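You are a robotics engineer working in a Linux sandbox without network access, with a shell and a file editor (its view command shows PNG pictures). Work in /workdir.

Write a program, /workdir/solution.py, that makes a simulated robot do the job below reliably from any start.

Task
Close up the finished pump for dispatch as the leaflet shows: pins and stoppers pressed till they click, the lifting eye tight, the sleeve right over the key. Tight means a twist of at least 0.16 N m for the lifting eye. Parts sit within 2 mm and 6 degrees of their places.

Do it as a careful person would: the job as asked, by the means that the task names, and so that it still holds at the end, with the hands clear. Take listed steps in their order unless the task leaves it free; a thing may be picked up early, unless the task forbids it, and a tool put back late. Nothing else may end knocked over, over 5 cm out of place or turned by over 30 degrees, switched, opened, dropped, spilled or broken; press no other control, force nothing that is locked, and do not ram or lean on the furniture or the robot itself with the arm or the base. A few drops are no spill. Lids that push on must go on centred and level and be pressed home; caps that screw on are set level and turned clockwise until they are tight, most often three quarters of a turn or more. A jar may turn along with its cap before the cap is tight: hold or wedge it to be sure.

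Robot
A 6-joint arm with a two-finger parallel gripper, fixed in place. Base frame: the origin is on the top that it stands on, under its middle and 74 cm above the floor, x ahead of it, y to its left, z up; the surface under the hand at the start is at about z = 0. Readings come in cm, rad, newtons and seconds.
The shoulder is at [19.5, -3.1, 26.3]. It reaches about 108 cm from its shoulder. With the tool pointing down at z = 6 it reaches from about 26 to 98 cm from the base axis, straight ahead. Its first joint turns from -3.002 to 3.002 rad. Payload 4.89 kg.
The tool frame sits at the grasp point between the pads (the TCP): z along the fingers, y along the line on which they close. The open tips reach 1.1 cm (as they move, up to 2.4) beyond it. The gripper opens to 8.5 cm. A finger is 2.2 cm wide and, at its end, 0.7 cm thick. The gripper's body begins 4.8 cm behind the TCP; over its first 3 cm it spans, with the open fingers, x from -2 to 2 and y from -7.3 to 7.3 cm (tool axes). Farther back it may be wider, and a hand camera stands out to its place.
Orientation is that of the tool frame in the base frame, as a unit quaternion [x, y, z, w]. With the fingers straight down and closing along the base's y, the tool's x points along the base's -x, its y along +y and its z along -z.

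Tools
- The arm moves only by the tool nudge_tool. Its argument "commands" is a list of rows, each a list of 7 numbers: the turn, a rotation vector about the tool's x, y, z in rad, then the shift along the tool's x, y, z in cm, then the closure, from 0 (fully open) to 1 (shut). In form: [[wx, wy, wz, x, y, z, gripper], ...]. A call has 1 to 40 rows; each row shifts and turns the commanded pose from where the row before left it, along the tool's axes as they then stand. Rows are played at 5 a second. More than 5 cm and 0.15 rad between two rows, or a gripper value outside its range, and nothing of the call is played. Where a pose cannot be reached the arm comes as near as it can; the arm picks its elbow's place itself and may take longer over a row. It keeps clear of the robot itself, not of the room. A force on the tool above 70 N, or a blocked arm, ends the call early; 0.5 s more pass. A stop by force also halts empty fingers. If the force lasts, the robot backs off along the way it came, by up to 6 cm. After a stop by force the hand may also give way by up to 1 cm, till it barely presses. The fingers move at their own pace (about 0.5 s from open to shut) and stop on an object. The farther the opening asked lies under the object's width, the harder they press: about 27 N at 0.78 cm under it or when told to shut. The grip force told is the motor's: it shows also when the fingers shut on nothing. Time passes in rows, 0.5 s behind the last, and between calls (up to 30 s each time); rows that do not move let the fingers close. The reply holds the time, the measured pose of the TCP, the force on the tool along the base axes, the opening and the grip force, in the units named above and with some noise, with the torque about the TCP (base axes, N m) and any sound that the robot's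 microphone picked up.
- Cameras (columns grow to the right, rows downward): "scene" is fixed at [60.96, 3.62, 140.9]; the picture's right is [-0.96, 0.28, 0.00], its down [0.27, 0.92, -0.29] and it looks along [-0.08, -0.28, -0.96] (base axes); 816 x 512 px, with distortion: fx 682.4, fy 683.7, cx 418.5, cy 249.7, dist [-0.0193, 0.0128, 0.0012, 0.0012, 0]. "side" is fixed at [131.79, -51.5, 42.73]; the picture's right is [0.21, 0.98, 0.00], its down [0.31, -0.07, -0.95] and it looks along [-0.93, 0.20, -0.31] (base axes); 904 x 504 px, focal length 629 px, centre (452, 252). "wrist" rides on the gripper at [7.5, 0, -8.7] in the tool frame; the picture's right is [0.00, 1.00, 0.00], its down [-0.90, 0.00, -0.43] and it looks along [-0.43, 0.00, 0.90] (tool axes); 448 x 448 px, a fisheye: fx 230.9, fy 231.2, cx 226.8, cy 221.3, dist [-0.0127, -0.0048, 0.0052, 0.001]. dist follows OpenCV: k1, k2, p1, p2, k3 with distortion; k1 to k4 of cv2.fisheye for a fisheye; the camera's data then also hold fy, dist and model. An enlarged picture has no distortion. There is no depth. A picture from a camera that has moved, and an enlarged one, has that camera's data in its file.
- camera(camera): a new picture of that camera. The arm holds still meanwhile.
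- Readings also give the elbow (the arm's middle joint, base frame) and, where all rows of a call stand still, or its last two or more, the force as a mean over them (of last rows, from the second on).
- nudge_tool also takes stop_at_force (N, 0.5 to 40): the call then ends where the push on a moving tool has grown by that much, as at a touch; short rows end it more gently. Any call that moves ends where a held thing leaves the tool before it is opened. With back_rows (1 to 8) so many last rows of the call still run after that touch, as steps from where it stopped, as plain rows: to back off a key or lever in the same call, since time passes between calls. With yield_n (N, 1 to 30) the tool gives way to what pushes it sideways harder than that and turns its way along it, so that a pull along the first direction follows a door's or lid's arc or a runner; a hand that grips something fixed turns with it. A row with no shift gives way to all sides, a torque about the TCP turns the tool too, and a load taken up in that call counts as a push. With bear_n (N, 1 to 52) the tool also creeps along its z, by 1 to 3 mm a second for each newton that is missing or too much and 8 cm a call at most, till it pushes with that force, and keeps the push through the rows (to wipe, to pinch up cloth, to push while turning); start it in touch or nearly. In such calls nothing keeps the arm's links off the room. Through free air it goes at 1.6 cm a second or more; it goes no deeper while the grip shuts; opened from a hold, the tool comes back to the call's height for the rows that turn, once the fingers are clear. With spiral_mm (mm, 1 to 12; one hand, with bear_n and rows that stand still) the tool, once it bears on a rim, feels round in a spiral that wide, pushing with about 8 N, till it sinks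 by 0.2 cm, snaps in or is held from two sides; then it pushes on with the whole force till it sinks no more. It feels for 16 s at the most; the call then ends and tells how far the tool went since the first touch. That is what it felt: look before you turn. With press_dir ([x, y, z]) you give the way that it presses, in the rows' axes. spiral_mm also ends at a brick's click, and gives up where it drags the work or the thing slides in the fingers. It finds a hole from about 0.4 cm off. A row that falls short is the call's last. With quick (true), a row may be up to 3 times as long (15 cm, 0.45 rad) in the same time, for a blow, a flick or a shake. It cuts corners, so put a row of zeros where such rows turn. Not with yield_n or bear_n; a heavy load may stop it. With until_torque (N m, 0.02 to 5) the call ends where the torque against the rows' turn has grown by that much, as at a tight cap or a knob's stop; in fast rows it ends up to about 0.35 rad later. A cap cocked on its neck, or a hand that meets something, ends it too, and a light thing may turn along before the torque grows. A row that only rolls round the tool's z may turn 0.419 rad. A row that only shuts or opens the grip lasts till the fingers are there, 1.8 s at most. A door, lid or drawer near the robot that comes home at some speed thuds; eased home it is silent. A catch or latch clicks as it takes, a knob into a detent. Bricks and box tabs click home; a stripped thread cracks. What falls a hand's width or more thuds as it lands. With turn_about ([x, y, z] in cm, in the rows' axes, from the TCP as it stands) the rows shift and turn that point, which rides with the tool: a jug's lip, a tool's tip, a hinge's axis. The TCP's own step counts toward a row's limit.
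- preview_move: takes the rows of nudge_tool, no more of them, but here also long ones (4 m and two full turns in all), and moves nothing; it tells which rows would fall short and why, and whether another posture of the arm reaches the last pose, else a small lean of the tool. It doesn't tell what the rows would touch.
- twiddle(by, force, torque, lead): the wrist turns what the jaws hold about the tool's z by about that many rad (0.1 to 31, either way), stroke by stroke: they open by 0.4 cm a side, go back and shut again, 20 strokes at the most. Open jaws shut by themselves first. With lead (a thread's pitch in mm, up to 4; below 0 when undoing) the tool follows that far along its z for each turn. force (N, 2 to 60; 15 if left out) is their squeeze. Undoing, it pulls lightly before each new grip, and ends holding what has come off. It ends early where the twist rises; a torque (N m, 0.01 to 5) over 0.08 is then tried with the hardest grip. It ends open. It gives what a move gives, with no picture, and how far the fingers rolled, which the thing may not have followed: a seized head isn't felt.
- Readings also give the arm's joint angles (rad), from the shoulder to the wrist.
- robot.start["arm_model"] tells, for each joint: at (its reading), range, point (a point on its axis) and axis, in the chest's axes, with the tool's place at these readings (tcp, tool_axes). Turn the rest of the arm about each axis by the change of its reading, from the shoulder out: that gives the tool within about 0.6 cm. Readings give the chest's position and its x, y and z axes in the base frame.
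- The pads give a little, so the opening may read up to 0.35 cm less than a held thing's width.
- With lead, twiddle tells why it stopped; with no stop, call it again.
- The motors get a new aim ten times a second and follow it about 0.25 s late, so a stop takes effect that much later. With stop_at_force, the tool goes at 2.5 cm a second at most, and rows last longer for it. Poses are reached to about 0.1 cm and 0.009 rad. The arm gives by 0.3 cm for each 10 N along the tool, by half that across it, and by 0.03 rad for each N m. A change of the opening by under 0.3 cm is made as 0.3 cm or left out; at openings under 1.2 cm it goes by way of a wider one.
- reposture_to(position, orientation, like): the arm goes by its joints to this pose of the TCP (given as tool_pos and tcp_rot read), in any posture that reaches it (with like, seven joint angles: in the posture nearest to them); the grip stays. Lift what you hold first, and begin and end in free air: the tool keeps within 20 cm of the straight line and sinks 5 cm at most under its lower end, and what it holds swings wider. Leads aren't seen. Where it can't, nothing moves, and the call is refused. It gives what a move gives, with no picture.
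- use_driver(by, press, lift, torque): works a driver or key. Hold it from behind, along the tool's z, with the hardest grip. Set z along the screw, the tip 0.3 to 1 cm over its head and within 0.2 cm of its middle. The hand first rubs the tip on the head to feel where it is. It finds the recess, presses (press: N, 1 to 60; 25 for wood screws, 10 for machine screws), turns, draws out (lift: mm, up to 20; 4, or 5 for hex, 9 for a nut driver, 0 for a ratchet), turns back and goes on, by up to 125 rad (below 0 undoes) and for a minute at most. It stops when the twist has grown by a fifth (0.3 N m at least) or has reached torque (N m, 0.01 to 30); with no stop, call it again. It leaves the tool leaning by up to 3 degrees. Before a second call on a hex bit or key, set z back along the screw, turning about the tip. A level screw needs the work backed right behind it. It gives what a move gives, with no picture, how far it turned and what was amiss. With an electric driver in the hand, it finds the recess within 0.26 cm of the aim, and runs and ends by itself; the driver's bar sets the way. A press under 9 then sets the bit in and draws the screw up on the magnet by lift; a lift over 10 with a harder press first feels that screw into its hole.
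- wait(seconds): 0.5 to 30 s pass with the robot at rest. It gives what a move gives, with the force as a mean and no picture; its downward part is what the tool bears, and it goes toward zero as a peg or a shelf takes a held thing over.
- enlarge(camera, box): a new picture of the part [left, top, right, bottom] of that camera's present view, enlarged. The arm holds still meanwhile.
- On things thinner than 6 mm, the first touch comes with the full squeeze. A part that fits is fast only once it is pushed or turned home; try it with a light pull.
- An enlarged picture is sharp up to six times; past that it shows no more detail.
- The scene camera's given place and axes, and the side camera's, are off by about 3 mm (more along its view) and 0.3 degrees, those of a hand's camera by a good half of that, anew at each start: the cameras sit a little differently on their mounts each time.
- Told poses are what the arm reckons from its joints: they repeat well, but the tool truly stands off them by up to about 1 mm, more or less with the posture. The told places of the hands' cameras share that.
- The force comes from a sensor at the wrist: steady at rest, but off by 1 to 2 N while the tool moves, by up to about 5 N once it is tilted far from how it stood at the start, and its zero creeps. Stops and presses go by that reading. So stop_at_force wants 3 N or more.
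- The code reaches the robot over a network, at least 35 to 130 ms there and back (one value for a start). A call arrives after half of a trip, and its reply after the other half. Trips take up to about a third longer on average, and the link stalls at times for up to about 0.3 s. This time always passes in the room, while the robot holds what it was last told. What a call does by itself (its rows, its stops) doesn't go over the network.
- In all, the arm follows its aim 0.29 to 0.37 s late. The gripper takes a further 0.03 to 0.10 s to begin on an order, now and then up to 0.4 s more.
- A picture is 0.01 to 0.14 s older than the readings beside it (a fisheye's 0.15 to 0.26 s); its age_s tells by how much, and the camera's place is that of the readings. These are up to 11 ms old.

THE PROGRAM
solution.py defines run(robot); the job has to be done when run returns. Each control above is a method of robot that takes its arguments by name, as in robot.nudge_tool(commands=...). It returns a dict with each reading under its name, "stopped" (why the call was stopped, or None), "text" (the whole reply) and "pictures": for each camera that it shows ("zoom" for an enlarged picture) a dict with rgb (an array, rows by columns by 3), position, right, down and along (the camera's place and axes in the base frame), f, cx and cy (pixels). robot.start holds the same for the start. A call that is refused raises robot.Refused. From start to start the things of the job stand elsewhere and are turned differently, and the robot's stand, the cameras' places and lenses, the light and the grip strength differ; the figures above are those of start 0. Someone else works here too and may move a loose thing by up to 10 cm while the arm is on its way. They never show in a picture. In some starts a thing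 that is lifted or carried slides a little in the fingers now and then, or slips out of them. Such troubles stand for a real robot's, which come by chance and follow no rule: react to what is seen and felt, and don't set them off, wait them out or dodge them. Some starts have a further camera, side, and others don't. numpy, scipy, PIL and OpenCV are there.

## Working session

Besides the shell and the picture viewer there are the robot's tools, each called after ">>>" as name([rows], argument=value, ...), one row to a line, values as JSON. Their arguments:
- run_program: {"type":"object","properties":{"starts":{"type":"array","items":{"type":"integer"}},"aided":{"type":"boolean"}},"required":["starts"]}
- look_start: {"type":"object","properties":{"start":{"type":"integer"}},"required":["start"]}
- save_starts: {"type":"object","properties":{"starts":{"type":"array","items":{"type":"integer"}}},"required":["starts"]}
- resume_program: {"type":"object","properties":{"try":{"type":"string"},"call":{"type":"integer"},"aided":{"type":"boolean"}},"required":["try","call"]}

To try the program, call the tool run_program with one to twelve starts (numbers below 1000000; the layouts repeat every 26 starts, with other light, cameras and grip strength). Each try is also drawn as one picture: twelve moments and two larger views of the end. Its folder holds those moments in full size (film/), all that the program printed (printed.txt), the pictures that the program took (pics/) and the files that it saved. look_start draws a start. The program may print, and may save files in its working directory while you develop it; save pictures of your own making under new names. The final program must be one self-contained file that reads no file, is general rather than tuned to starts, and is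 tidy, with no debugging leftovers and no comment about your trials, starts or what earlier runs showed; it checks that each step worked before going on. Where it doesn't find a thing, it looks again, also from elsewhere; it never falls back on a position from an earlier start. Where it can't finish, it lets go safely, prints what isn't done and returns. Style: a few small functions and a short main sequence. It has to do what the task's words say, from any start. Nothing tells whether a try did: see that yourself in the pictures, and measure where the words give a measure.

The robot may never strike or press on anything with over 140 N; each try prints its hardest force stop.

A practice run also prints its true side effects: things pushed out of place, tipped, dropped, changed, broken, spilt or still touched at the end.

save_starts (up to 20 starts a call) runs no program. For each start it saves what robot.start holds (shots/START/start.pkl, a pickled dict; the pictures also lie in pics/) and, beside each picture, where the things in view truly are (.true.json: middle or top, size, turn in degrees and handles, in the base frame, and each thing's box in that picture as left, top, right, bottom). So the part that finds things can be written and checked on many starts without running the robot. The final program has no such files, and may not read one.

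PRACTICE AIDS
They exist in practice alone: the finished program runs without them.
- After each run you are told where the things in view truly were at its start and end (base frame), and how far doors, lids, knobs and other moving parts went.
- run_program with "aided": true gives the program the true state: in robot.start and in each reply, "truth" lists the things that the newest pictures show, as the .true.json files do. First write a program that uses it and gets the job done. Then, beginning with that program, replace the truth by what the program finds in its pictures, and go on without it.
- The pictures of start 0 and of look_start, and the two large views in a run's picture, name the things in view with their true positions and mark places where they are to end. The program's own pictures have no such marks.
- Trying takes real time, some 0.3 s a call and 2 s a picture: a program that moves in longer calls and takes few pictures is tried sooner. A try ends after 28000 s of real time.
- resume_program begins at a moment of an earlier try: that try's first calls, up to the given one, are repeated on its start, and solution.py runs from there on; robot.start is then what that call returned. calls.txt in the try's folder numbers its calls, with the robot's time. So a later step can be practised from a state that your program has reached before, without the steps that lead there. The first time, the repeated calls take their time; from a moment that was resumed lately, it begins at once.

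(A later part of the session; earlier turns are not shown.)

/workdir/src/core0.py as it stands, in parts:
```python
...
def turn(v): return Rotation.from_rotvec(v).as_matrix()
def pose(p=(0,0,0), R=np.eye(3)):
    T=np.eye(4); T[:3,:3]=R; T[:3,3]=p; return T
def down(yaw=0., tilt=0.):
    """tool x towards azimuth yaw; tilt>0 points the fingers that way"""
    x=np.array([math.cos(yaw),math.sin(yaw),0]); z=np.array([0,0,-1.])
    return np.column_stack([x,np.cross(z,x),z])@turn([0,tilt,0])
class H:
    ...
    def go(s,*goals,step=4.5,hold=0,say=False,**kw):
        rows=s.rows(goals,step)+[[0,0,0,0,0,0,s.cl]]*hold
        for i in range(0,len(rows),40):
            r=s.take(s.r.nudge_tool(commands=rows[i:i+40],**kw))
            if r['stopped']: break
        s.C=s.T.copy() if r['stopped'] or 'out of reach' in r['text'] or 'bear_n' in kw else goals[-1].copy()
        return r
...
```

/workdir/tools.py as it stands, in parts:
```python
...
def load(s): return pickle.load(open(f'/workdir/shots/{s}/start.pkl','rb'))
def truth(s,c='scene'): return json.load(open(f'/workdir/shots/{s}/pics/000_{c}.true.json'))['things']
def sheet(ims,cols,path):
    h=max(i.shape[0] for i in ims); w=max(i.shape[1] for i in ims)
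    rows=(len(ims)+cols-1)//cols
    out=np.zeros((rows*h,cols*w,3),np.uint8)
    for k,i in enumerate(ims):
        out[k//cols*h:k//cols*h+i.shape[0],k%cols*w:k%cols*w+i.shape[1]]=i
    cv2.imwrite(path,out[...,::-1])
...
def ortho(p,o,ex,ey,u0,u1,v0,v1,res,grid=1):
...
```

```bash
cd /workdir
cat > src/kin0.py <<'E'
SHOULDER = np.array([6.0, 0.0, 26.3])
UPPER_ARM, FOREARM, SIDESTEP, WRIST, HAND = 42.5, 39.2, 13.4, 10.0, 24.2
UP = np.array([0.0, 0.0, 1.0])
def links(q):
    q = np.atleast_2d(q).T[:, :, None]
    out = np.hstack([np.cos(q[0]), np.sin(q[0]), 0 * q[0]])
    side = np.cross(UP, out)
    def lean(angle): return np.sin(angle) * out + np.cos(angle) * UP
    elbow = SHOULDER + UPPER_ARM * lean(q[1])
    knuckle = elbow + FOREARM * lean(q[1] + q[2])
    pitch = q[1] + q[2] - q[3]
    ahead = lean(pitch + np.pi / 2)
    wrist = knuckle + SIDESTEP * side + WRIST * ahead
    z = np.cos(q[4]) * side - np.sin(q[4]) * lean(pitch)
    x = -np.cos(q[5]) * ahead - np.sin(q[5]) * np.cross(z, ahead)
    T = np.tile(np.eye(4), (len(z), 1, 1))
    T[:, :3] = np.stack([x, np.cross(z, x), z, wrist + HAND * z], 2)
    return T, side, elbow, knuckle, wrist
def joints(T):
    T = np.reshape(T, (-1, 4, 4)); x, z = T[:, :3, 0], T[:, :3, 2]
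    w = T[:, :3, 3] - HAND * z - SHOULDER
    dot = lambda a, b: (a * b).sum(1)
    with np.errstate(invalid='ignore', divide='ignore'):
        q1 = np.arctan2(w[:, 1], w[:, 0]) - np.arcsin(SIDESTEP / np.hypot(w[:, 0], w[:, 1]))
        out = np.stack([np.cos(q1), np.sin(q1), 0 * q1], 1); side = np.cross(UP, out)
        q5 = np.arccos(dot(z, side)); pitch = np.arctan2(-dot(z, out), -z[:, 2])
        ahead = np.cos(pitch)[:, None] * out - np.sin(pitch)[:, None] * UP
        k = w - WRIST * ahead; far, high = dot(k, out), k[:, 2]
        q3 = np.arccos((far**2 + high**2 - UPPER_ARM**2 - FOREARM**2) / (2 * UPPER_ARM * FOREARM))
        q2 = np.arctan2(far, high) - np.arctan2(FOREARM * np.sin(q3), UPPER_ARM + FOREARM * np.cos(q3))
        q6 = np.arctan2(-dot(x, np.cross(z, ahead)), -dot(x, ahead))
    return np.stack([q1, q2, q3, q2 + q3 - pitch, q5, q6], 1)
E
cat > src/e6.py <<'E'
import re
def run(robot):
    h=H(robot)
    h.go(pose([58,-15,25],down(math.pi-.5)),hold=1)
    print(joints(h.T),h.last['joint angles'],links(joints(h.T))[0][0,:3,3])
    rng=np.random.default_rng(0); out=[]
    while len(out)<260:
        a=rng.uniform(-1.1,0.9); d=np.array([math.cos(a),math.sin(a),0]); z=rng.choice([3,4,5,8,12,18,24,30]); far=len(out)>=220
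        t=rng.uniform(0,1.1); az=a+(rng.normal(0,.5) if far else math.pi+rng.normal(0,1.2)); R=down(az,t)@turn([0,0,rng.choice([0,math.pi,rng.uniform(-3,3)])])
        P=[pose(np.array([6,0,z])+d*((72+k) if far else (48-k)),R) for k in range(38)]
        q=joints(np.array(P))
        if not np.isfinite(q[0]).all() or np.nanmax(np.abs(q[:,5]))>2.7: continue
        rows=h.rows(P,400,6)
        r=robot.preview_move(commands=rows); out.append((np.array(P),r['text']))
    pickle.dump(out,open('prev.pkl','wb'))
E
cat src/core0.py src/kin0.py src/e6.py > solution.py
```

```text
(no output)
```

>>> run_program(starts=[22])

```text
start 22: the program ran to its end; ended at 30 s after 261 calls; force stops 0; side effects: none; picture: runs/010_start22/film.png
truly, at the start (base frame, cm): large port seal middle [59.2, -23.3, 1.7], turned 4.0 degrees; large port cover middle [30.2, -11.6, 1.5], turned -85.0 degrees; small port seal middle [65.6, -22.9, 1.7], turned 4.0 degrees; small port cover middle [34.6, -23.1, 1.5], turned -149.0 degrees; shaft key middle [70.6, -22.5, 1.9], turned 4.0 degrees; shaft sleeve middle [35.9, 0.3, 2.5], turned 96.0 degrees; push pin middle [89.4, -25.6, 0.7], turned -140.0 degrees; push pin middle [86.6, -21.5, 1.9], turned 0.0 degrees; push pin middle [96.7, -24.1, 0.7], turned -44.0 degrees; push pin middle [82.8, -17.5, 1.9], turned 0.0 degrees; push pin middle [86.6, -17.5, 1.9], turned 0.0 degrees; push pin middle [91.4, -9.9, 0.7], turned 28.0 degrees; dust stopper middle [74.5, 7.3, 1.1], turned 177.0 degrees; dust stopper middle [81.8, -12.5, 1.1], turned -71.0 degrees; lifting eye middle [103.4, -17.9, 0.9], turned -178.0 degrees; finished pump middle [60.0, -9.5, 6.6], turned 0.0 degrees
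truly, at the end (base frame, cm): large port seal middle [59.2, -23.3, 1.7], turned 4.0 degrees; large port cover middle [30.2, -11.6, 1.5], turned -85.0 degrees; small port seal middle [65.6, -22.9, 1.7], turned 4.0 degrees; small port cover middle [34.6, -23.1, 1.5], turned -149.0 degrees; shaft key middle [70.6, -22.5, 1.9], turned 4.0 degrees; shaft sleeve middle [35.9, 0.3, 2.5], turned 96.0 degrees; push pin middle [89.4, -25.6, 0.7], turned -140.0 degrees; push pin middle [86.6, -21.5, 1.9], turned 0.0 degrees; push pin middle [96.7, -24.1, 0.7], turned -44.0 degrees; push pin middle [82.8, -17.5, 1.9], turned 0.0 degrees; push pin middle [86.6, -17.5, 1.9], turned 0.0 degrees; push pin middle [91.4, -9.9, 0.7], turned 28.0 degrees; dust stopper middle [74.5, 7.3, 1.1], turned 177.0 degrees; dust stopper middle [81.8, -12.5, 1.1], turned -71.0 degrees; lifting eye middle [103.4, -17.9, 0.9], turned -178.0 degrees; finished pump middle [60.0, -9.5, 6.6], turned 0.0 degrees
[[-0.5308116   0.19095825  1.88066574  2.07106691  1.56887493 -0.03357682]] [-0.531, 0.19, 0.0, 1.881, 2.072, 1.569, -0.035] [ 58.03 -14.95  25.  ]
```

```bash
cd /workdir; cat > m6.py <<'E'
import pickle,re,collections,numpy as np
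exec(open('src/core0.py').read()+open('src/kin0.py').read())
D=pickle.load(open('runs/010_start22/prev.pkl','rb'))
C=collections.Counter(); rows=[]
def seg(P,a,b):
    t=np.clip(((P-a)@(b-a))/((b-a)@(b-a)),0,1); return np.linalg.norm(P-a-t[:,None]*(b-a),axis=1)
def boxd(P,lo,hi): 
    d=np.maximum(lo-P,P-hi); return np.linalg.norm(np.maximum(d,0),axis=1)+np.minimum(d.max(1),0)
def gaps(T):
    q=joints(T); _,n,e,k,w=[a[0] for a in links(q)]; z=T[:3,2]; f=(w-k-13.4*n)/10
    L=lambda a,b,m=7: np.linspace(a,b,m)
    tool=lambda P: np.array(P)@T[:3,:3].T+T[:3,3]
    parts=dict(fore=(L(e,k+.7*n,12)[4:],4),w1=(L(k-1*n,k+13.4*n),4),w2=(L(k+13.4*n-2*f,w),4),w3=(L(w-2*z,w+14*z),4),
       cam=(tool([[8.2,0,-9.5]]),1.8),link=(tool([[0,s*5.8,-b] for s in(-1,1) for b in(3.5,6,8)]),1.8),tip=(tool([[0,s*4.8,.3] for s in(-1,1)]),1))
    out={}
    for a,(P,r) in parts.items():
        o=dict(base=seg(P,SHOULDER-16*UP,SHOULDER+2*UP)-6.2,sh=seg(P,SHOULDER,SHOULDER+15*n)-6.2,up=seg(P,SHOULDER+13.8*n,e+13.8*n)-5,plate=boxd(P,np.array([-13,-21.5,0]),np.array([14.5,12.5,10])))
        if a=='fore': o.pop('up')
        if a in('cam','link','tip'): o['fore']=seg(P,e,k)-4
        for b,d in o.items(): out[a+'-'+b]=d.min()-r
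    return q[0],out
for P,t in D:
    m=re.search(r'\(row (\d+): (.*?); short by ([\d.]+)',t)
    if not m: C['ok']+=1; i=len(P); why='ok'
    else: i=int(m[1])-1; why=m[2]; C[why]+=1
    if i==0: C['first']+=1; continue
    ok=[gaps(T) for T in P[max(0,i-6):i]]; q,g=ok[-1]; k=min(g,key=g.get)
    rows.append((why,k,g[k],q,i))
print(C)
for why in C:
    R=[r for r in rows if r[0]==why]
    if not R: continue
    print(why,'q range',np.nanmin([r[3] for r in R],0).round(2),np.nanmax([r[3] for r in R],0).round(2))
    if 'joint 3' in why: print(np.sort([r[3][2] for r in R]).round(2))
    by=collections.defaultdict(list)
    for r in R: by[r[1]].append(r[2])
    if 'joint' not in why:
      for k,v in by.items(): print('   ',k,len(v),np.percentile(v,[0,25,50,75,90,100]).round(1))
E
python3 m6.py
```

```text
Counter({"the arm would meet the robot's body": 201, 'joint 3 at its end (1 is at the shoulder)': 37, 'ok': 14, 'joint 6 at its end (1 is at the shoulder)': 8, 'first': 8})
the arm would meet the robot's body q range [-1.9  -1.05  2.22  0.97  0.49 -2.59] [1.19 0.9  2.8  4.19 2.58 2.66]
    w2-up 30 [2.3 2.9 3.2 3.4 3.6 3.9]
    tip-plate 39 [-2.1  0.2  0.8  1.1  2.4  2.9]
    link-sh 18 [0.8 1.6 2.1 3.  3.3 5.2]
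    link-plate 24 [-0.6  0.4  0.7  1.   2.2 11.1]
    tip-sh 34 [0.8 2.  2.3 2.8 3.2 6.1]
    tip-base 4 [2.  2.  2.4 2.8 2.8 2.8]
    cam-sh 14 [0.2 1.4 1.8 2.  2.3 3.5]
    link-fore 2 [4.2 4.6 5.1 5.5 5.8 6. ]
    w2-sh 24 [2.4 2.7 3.1 3.4 3.6 3.8]
    fore-base 2 [4.8 4.9 4.9 4.9 4.9 4.9]
    link-base 3 [2.  2.1 2.1 2.1 2.1 2.1]
    cam-fore 4 [2.1 2.2 3.1 5.3 7.8 9.4]
    w1-plate 2 [4.4 4.5 4.6 4.7 4.8 4.8]
    cam-plate 1 [1.8 1.8 1.8 1.8 1.8 1.8]
ok q range [-1.46 -0.56  2.44  1.28  1.79 -0.76] [0.56 0.53 2.78 2.48 2.16 2.19]
    tip-base 4 [2.6 2.7 3.  3.4 3.5 3.6]
    tip-plate 6 [-1.3 -0.6 -0.2  0.3  0.7  1. ]
    tip-sh 1 [1. 1. 1. 1. 1. 1.]
    link-sh 3 [1.2 1.6 1.9 2.9 3.5 3.8]
joint 3 at its end (1 is at the shoulder) q range [-0.89  1.17  0.05  1.44  0.96 -1.84] [0.92 1.72 0.25 2.79 2.41 2.68]
[0.05 0.1  0.12 0.15 0.16 0.17 0.19 0.19 0.19 0.19 0.2  0.2  0.21 0.21
 0.21 0.21 0.22 0.22 0.22 0.22 0.24 0.24 0.24 0.24 0.25 0.25  nan  nan
  nan  nan  nan  nan  nan  nan  nan  nan  nan]
```

```bash
cd /workdir
cat > m7.py <<'E'
from tools import *; from lg import loadlog
import math
ims=[]
def pic(f):
    p=json.load(open(f+'.json')); p={k:(np.array(v) if isinstance(v,list) else v) for k,v in p.items()}; p['rgb']=cv2.imread(f+'.png')[...,::-1].copy(); return p
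for s,c in ((0,'side'),(6,'scene'),(14,'scene')):
    d=load(s); L=[t for c_ in('scene','side','wrist') for t in truth(s,c_) if t['name']=='leaflet'][0]; a=np.radians(L['yaw']); ex=np.array([np.cos(a),np.sin(a),0]); ey=np.array([-np.sin(a),np.cos(a),0])
    l=math.radians(28); ims.append(ortho(d['pictures'][c],np.array([*L['centre'][:2],0])-9.65*ey,ex,ey*math.sin(l)+np.array([0,0,math.cos(l)]),-24,24,-3,33,0.08,3))
R='runs/004_start0/pics/'
def flat(f,c,yaw,hw,z):
    a=np.radians(yaw); return ortho(pic(R+f),[c[0],c[1],z],[np.cos(a),np.sin(a),0],[-np.sin(a),np.cos(a),0],-hw*4/3,hw*4/3,-hw,hw,hw/225,1)
ims+=[flat('011_zoom',[44.4,-22.5],87,2,.7),flat('013_zoom',[21.8,-1.8],16,4,.8),flat('012_zoom',[69.7,-63.5],92,4.5,5)]
sheet(ims,3,'v/a.png')
E
python3 m7.py
```

```text
(no output)
```

View /workdir/v/a.png

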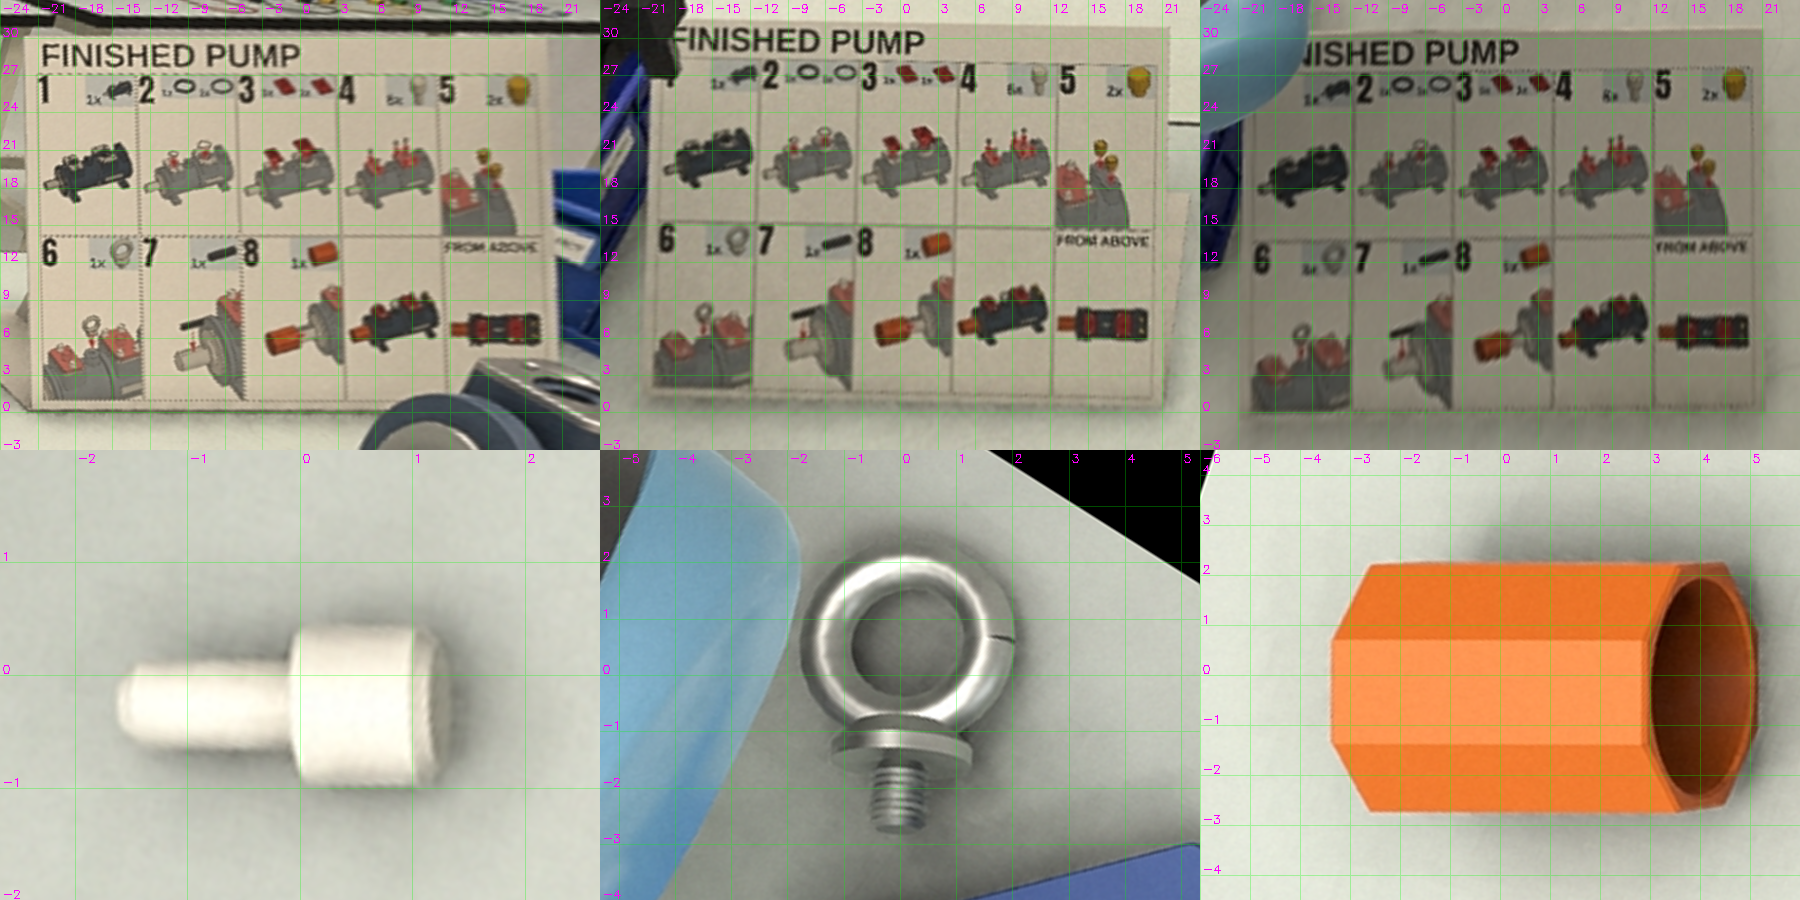

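```bash
cd /workdir && ls && ls src runs
```

```text
cam22.pkl
ef.py
lg.py
m1.py
m2.py
m3.py
m4.py
m5.py
m6.py
m7.py
pics
runs
sh.py
shots
solution.py
sq.py
src
start0
tools.py
v
runs:
003_start0
004_start0
005_start22
006_start7
007_start7
008_start7
009_start22
010_start22

src:
core0.py
e1.py
e2.py
e3.py
e4.py
e5.py
e6.py
kin0.py
```

```bash
cd /workdir && cat src/core0.py src/kin0.py tools.py ef.py lg.py sq.py sh.py
```

```text
import math, pickle
import numpy as np, cv2
from scipy.spatial.transform import Rotation

def turn(v): return Rotation.from_rotvec(v).as_matrix()
def pose(p=(0,0,0), R=np.eye(3)):
    T=np.eye(4); T[:3,:3]=R; T[:3,3]=p; return T
def down(yaw=0., tilt=0.):
    """tool x towards azimuth yaw; tilt>0 points the fingers that way"""
    x=np.array([math.cos(yaw),math.sin(yaw),0]); z=np.array([0,0,-1.])
    return np.column_stack([x,np.cross(z,x),z])@turn([0,tilt,0])
class H:
    def __init__(s,robot):
        s.r=robot; s.cl=0.; s.log=[]; s.take(robot.start); s.C=s.T.copy()
    def take(s,r):
        s.last=r
        if 'tool_pos' in r:
            s.T=pose(r['tool_pos'],Rotation.from_quat(r['tcp_rot']).as_matrix()); s.w=r['gripper_width']
        return r
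    def rows(s,goals,step=4.5,ang=0.14):
        out=[]; A=s.C
        for B in goals:
            rv=Rotation.from_matrix(A[:3,:3].T@B[:3,:3]).as_rotvec(); d=B[:3,3]-A[:3,3]
            n=max(1,math.ceil(max(np.linalg.norm(d)/step,np.linalg.norm(rv)/ang)))
            for i in range(n):
                R=A[:3,:3]@turn(rv*i/n); out.append([*(rv/n),*(R.T@d/n),s.cl])
            A=B
        return [[float(v) for v in r] for r in out]
    def go(s,*goals,step=4.5,hold=0,say=False,**kw):
        rows=s.rows(goals,step)+[[0,0,0,0,0,0,s.cl]]*hold
        for i in range(0,len(rows),40):
            r=s.take(s.r.nudge_tool(commands=rows[i:i+40],**kw))
            if r['stopped']: break
        s.C=s.T.copy() if r['stopped'] or 'out of reach' in r['text'] or 'bear_n' in kw else goals[-1].copy()
        return r
    def settle(s,G):
        s.go(G,hold=1)
        if np.linalg.norm(s.T[:3,3]-G[:3,3])>0.03: s.C=s.T.copy(); s.go(G,hold=1)
    def brief(s):
        return ' | '.join(l for l in s.last['text'].split('\n') if not l.startswith(('chest','elbow')))
    def grip(s,w,n=1):
        s.cl=float(np.clip(1-w/8.5,0,1)); return s.take(s.r.nudge_tool(commands=[[0,0,0,0,0,0,s.cl]]*n))
    def keep(s,p,tag):
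        p=dict(p); p['T']=s.T.copy(); p['tag']=tag; p['w']=s.w; s.log.append(p); return p
    def shot(s,cam,tag=''):
        return s.keep(s.r.camera(camera=cam)['pictures'][cam],tag)
    def zoom(s,cam,box,tag=''):
        return s.keep(s.r.enlarge(camera=cam,box=[float(b) for b in box])['pictures']['zoom'],tag)
    def save(s): pickle.dump(s.log,open('log.pkl','wb'))
CAM=np.array([7.5,0,-8.7]); ALONG=np.array([-0.43,0,0.9028])
def view(target,dist,yaw,tilt=0.):
    R=down(yaw,tilt); return pose(np.array(target)-R@(CAM+ALONG*dist),R)
def box(z): h=224/z; return [226.8-h,221.3-h,226.8+h,221.3+h]
def proj(p,P):
    d=np.asarray(P,float)-p['position']; z=d@p['along']; x=d@p['right']/z; y=d@p['down']/z
    if p.get('model')=='fisheye':
        r=np.hypot(x,y)+1e-9; s=np.arctan(r)/r; x,y=x*s,y*s
    return np.stack([p['cx']+p['f']*x,p['cy']+p['f']*y],-1)
def at(h,cam,P,z,tag=''):
    p=dict(h.r.start['pictures'][cam])
    if cam=='wrist':
        R=h.T[:3,:3]; p.update(position=h.T[:3,3]+R@CAM,along=R@ALONG,right=R[:,1],down=R@[-.9028,0,-.43])
    u,v=proj(p,P); H_,W_=p['rgb'].shape[:2]
    u=np.clip(u,W_/2/z,W_-W_/2/z); v=np.clip(v,H_/2/z,H_-H_/2/z)
    return h.zoom(cam,[u-W_/2/z,v-H_/2/z,u+W_/2/z,v+H_/2/z],tag)
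def tip(w): return 1.1+5.71*(math.sqrt(1-(w/11.42-0.1028)**2)-0.7668)
def up(T,d): T=T.copy(); T[2,3]+=d; return T
def say(h,tag):
    r=h.last; extra=[l for l in r['text'].split('\n') if not l.startswith(('t:','tool_pos','tcp_rot','ft_force','mean force','torque','gripper_','joint','elbow','chest','stops so'))]
    print(tag,r['tool_pos'],'F',r.get('mean force',r['ft_force']),'M',r['torque'],'w',r['gripper_width'],r['gripper_force'],extra)
SHOULDER = np.array([6.0, 0.0, 26.3])
UPPER_ARM, FOREARM, SIDESTEP, WRIST, HAND = 42.5, 39.2, 13.4, 10.0, 24.2
UP = np.array([0.0, 0.0, 1.0])
def links(q):
    q = np.atleast_2d(q).T[:, :, None]
    out = np.hstack([np.cos(q[0]), np.sin(q[0]), 0 * q[0]])
    side = np.cross(UP, out)
    def lean(angle): return np.sin(angle) * out + np.cos(angle) * UP
    elbow = SHOULDER + UPPER_ARM * lean(q[1])
    knuckle = elbow + FOREARM * lean(q[1] + q[2])
    pitch = q[1] + q[2] - q[3]
    ahead = lean(pitch + np.pi / 2)
    wrist = knuckle + SIDESTEP * side + WRIST * ahead
    z = np.cos(q[4]) * side - np.sin(q[4]) * lean(pitch)
    x = -np.cos(q[5]) * ahead - np.sin(q[5]) * np.cross(z, ahead)
    T = np.tile(np.eye(4), (len(z), 1, 1))
    T[:, :3] = np.stack([x, np.cross(z, x), z, wrist + HAND * z], 2)
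    return T, side, elbow, knuckle, wrist
def joints(T):
    T = np.reshape(T, (-1, 4, 4)); x, z = T[:, :3, 0], T[:, :3, 2]
    w = T[:, :3, 3] - HAND * z - SHOULDER
    dot = lambda a, b: (a * b).sum(1)
    with np.errstate(invalid='ignore', divide='ignore'):
        q1 = np.arctan2(w[:, 1], w[:, 0]) - np.arcsin(SIDESTEP / np.hypot(w[:, 0], w[:, 1]))
        out = np.stack([np.cos(q1), np.sin(q1), 0 * q1], 1); side = np.cross(UP, out)
        q5 = np.arccos(dot(z, side)); pitch = np.arctan2(-dot(z, out), -z[:, 2])
        ahead = np.cos(pitch)[:, None] * out - np.sin(pitch)[:, None] * UP
        k = w - WRIST * ahead; far, high = dot(k, out), k[:, 2]
        q3 = np.arccos((far**2 + high**2 - UPPER_ARM**2 - FOREARM**2) / (2 * UPPER_ARM * FOREARM))
        q2 = np.arctan2(far, high) - np.arctan2(FOREARM * np.sin(q3), UPPER_ARM + FOREARM * np.cos(q3))
        q6 = np.arctan2(-dot(x, np.cross(z, ahead)), -dot(x, ahead))
    return np.stack([q1, q2, q3, q2 + q3 - pitch, q5, q6], 1)
import pickle, json, numpy as np, cv2
def load(s): return pickle.load(open(f'/workdir/shots/{s}/start.pkl','rb'))
def truth(s,c='scene'): return json.load(open(f'/workdir/shots/{s}/pics/000_{c}.true.json'))['things']
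def sheet(ims,cols,path):
    h=max(i.shape[0] for i in ims); w=max(i.shape[1] for i in ims)
    rows=(len(ims)+cols-1)//cols
    out=np.zeros((rows*h,cols*w,3),np.uint8)
    for k,i in enumerate(ims):
        out[k//cols*h:k//cols*h+i.shape[0],k%cols*w:k%cols*w+i.shape[1]]=i
    cv2.imwrite(path,out[...,::-1])
def proj(p,P):
    d=np.asarray(P,float)-p['position']; z=d@p['along']; x=d@p['right']/z; y=d@p['down']/z
    if p.get('model')=='fisheye':
        r=np.hypot(x,y)+1e-9; t=np.arctan2(r*np.abs(z),z); k=p['dist']; s=t*(1+k[0]*t**2+k[1]*t**4+k[2]*t**6+k[3]*t**8)/r*np.sign(z); x,y=x*s,y*s
    elif 'dist' in p:
        k1,k2,p1,p2,k3=p['dist']; r=x*x+y*y; s=1+k1*r+k2*r*r+k3*r**3
        x,y=x*s+2*p1*x*y+p2*(r+2*x*x),y*s+p1*(r+2*y*y)+2*p2*x*y
    return np.stack([p['cx']+p['f']*x,p['cy']+p.get('fy',p['f'])*y],-1)
def ortho(p,o,ex,ey,u0,u1,v0,v1,res,grid=1):
    us=np.arange(u0,u1,res); vs=np.arange(v1,v0,-res)
    P=np.array(o)+us[None,:,None]*np.array(ex)+vs[:,None,None]*np.array(ey)
    uv=(proj(p,P)-0.5).astype(np.float32)
    im=cv2.remap(p['rgb'],uv[...,0],uv[...,1],cv2.INTER_CUBIC)
    if grid:
        ov=im.copy()
        for u in np.arange(np.ceil(u0),u1,grid):
            c=int(round((u-u0)/res)); cv2.line(ov,(c,0),(c,len(vs)),(0,255,0),1); cv2.putText(im,f'{u:g}',(c+2,12),0,0.4,(255,0,255),1); cv2.putText(ov,f'{u:g}',(c+2,12),0,0.4,(255,0,255),1)
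        for v in np.arange(np.ceil(v0),v1,grid):
            r=int(round((v1-v)/res)); cv2.line(ov,(0,r),(len(us),r),(0,255,0),1); cv2.putText(im,f'{v:g}',(2,r-2),0,0.4,(255,0,255),1); cv2.putText(ov,f'{v:g}',(2,r-2),0,0.4,(255,0,255),1)
        im=cv2.addWeighted(im,0.7,ov,0.3,0)
    return im
import numpy as np, cv2, math
from tools import proj
from scipy.spatial.transform import Rotation
def turn(v): return Rotation.from_rotvec(v).as_matrix()
def segs(P):
    P=np.asarray(P,float); return np.stack([P[:-1],P[1:]],1)
def circle(c,r,n=32,u=(1,0,0),v=(0,1,0),a0=0,a1=2*math.pi):
    a=np.linspace(a0,a1,n+1)[:,None]; r=r/math.cos((a1-a0)/n/2)
    return segs(np.array(c)+r*(np.cos(a)*u+np.sin(a)*v))
def line(a,b,n=10): return segs(np.linspace(a,b,n+1))
def smooth(p):
    if 'sm' not in p: p['sm']=cv2.GaussianBlur(p['rgb'].astype(np.float32),(0,0),0.8)
    return p['sm']
def edges(p,uv,reach):
    mid=uv.mean(1); t=uv[:,1]-uv[:,0]; t/=np.linalg.norm(t,axis=1,keepdims=True)+1e-9; n=np.stack([-t[:,1],t[:,0]],1)
    s=np.arange(-reach-1,reach+1.01,0.5)
    Q=(mid[:,None]+s[None,:,None]*n[:,None]-0.5).astype(np.float32)
    prof=cv2.remap(smooth(p),Q[...,0],Q[...,1],cv2.INTER_LINEAR,borderMode=cv2.BORDER_REPLICATE)
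    g=np.linalg.norm(prof[:,2:]-prof[:,:-2],axis=2); s=s[1:-1]
    peak=(g[:,1:-1]>=g[:,:-2])&(g[:,1:-1]>=g[:,2:])
    k=np.argmax(peak*g[:,1:-1]*np.exp(-0.5*(s[1:-1]/reach*1.2)**2),1)+1; i=np.arange(len(k))
    a,b,c=g[i,k-1],g[i,k],g[i,k+1]
    off=s[k]+0.5*np.clip(0.5*(a-c)/(a-2*b+c-1e-6),-1,1)
    h,w=p['rgb'].shape[:2]
    ok=(mid[:,0]>2)&(mid[:,1]>2)&(mid[:,0]<w-2)&(mid[:,1]<h-2)&peak[i,k-1]
    return mid+off[:,None]*n,n,ok*np.clip((b-2)/8,0,1)
def fit(draw,x,pics,sigma,reaches=(8,5,3,2,2)):
    x=np.array(x,float); x0=x.copy(); sigma=np.array(sigma,float)
    for reach in reaches:
        found=[edges(p,draw(x,p),reach) for p in pics]
        E,N,W=[np.concatenate(a) for a in zip(*found)]
        def res(x): return ((np.concatenate([draw(x,p).mean(1) for p in pics])-E)*N).sum(1)
        r=res(x); J=np.stack([(res(x+d)-r)/1e-4 for d in 1e-4*np.eye(len(x))],1); dx=np.zeros(len(x))
        for it in range(8):
            e=r+J@dx; w=W/(1+(e/max(0.5,reach/(2+it)))**2)**2/0.5**2
            Hh=J.T@(J*w[:,None])+np.diag(sigma**-2.)
            dx=-np.linalg.solve(Hh,J.T@(w*r)+(x-x0)/sigma**2)
        x+=dx
    e=res(x)
    return x,np.sqrt(np.diag(np.linalg.inv(Hh))),e,W
def overlay(p,uv,k=2):
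    im=cv2.resize(p['rgb'],None,fx=k,fy=k,interpolation=cv2.INTER_CUBIC)
    for m in uv.mean(1):
        if np.all(np.abs(m)<5000): cv2.circle(im,tuple(np.round((m*k-0.5)*16).astype(int)),12,(0,255,0),-1,cv2.LINE_AA,4)
    return im
def corrected(p,c):
    R=p['T'][:3,:3]; Q=turn(R@c[3:6]); q=dict(p); q['position']=p['position']+R@c[:3]
    for k in('right','down','along'): q[k]=Q@p[k]
    return q
import sys,pickle,cv2,numpy as np
from tools import sheet
def loadlog(r):
    import glob
    return pickle.load(open(glob.glob(f'/workdir/runs/{int(r):03d}_*/log.pkl')[0],'rb'))
if __name__=='__main__':
    L=loadlog(sys.argv[1]); cols=int(sys.argv[2]); sc=float(sys.argv[3]); idx=eval(sys.argv[4]) if len(sys.argv)>4 else range(len(L))
    ims=[]
    for i in idx:
        im=cv2.resize(L[i]['rgb'],None,fx=sc,fy=sc,interpolation=cv2.INTER_AREA if sc<1 else cv2.INTER_CUBIC).copy(); cv2.putText(im,f"{i} {L[i]['tag']}",(4,14),0,0.45,(255,0,255),1); ims.append(im)
    sheet(ims,cols,'v/a.png')
from lg import *
L=loadlog(sys.argv[1]); ims=[]; n=int(sys.argv[3])
for i in (eval(sys.argv[4]) if len(sys.argv)>4 else range(len(L))):
    p=L[i]; im=p['rgb']; hh,ww=im.shape[:2]; im=cv2.resize(im[:,(ww-hh)//2:(ww+hh)//2],(n,n),interpolation=cv2.INTER_AREA); cv2.putText(im,f"{i} {p['tag']}",(4,14),0,0.45,(255,0,255),1); ims.append(im)
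sheet(ims,int(sys.argv[2]),'v/a.png')
import sys,cv2
from tools import sheet
cols=int(sys.argv[2]); sc=float(sys.argv[3])
sheet([cv2.resize(cv2.imread(f)[...,::-1],None,fx=sc,fy=sc,interpolation=cv2.INTER_AREA if sc<1 else cv2.INTER_CUBIC) for f in sys.argv[4:]],cols,sys.argv[1])
```

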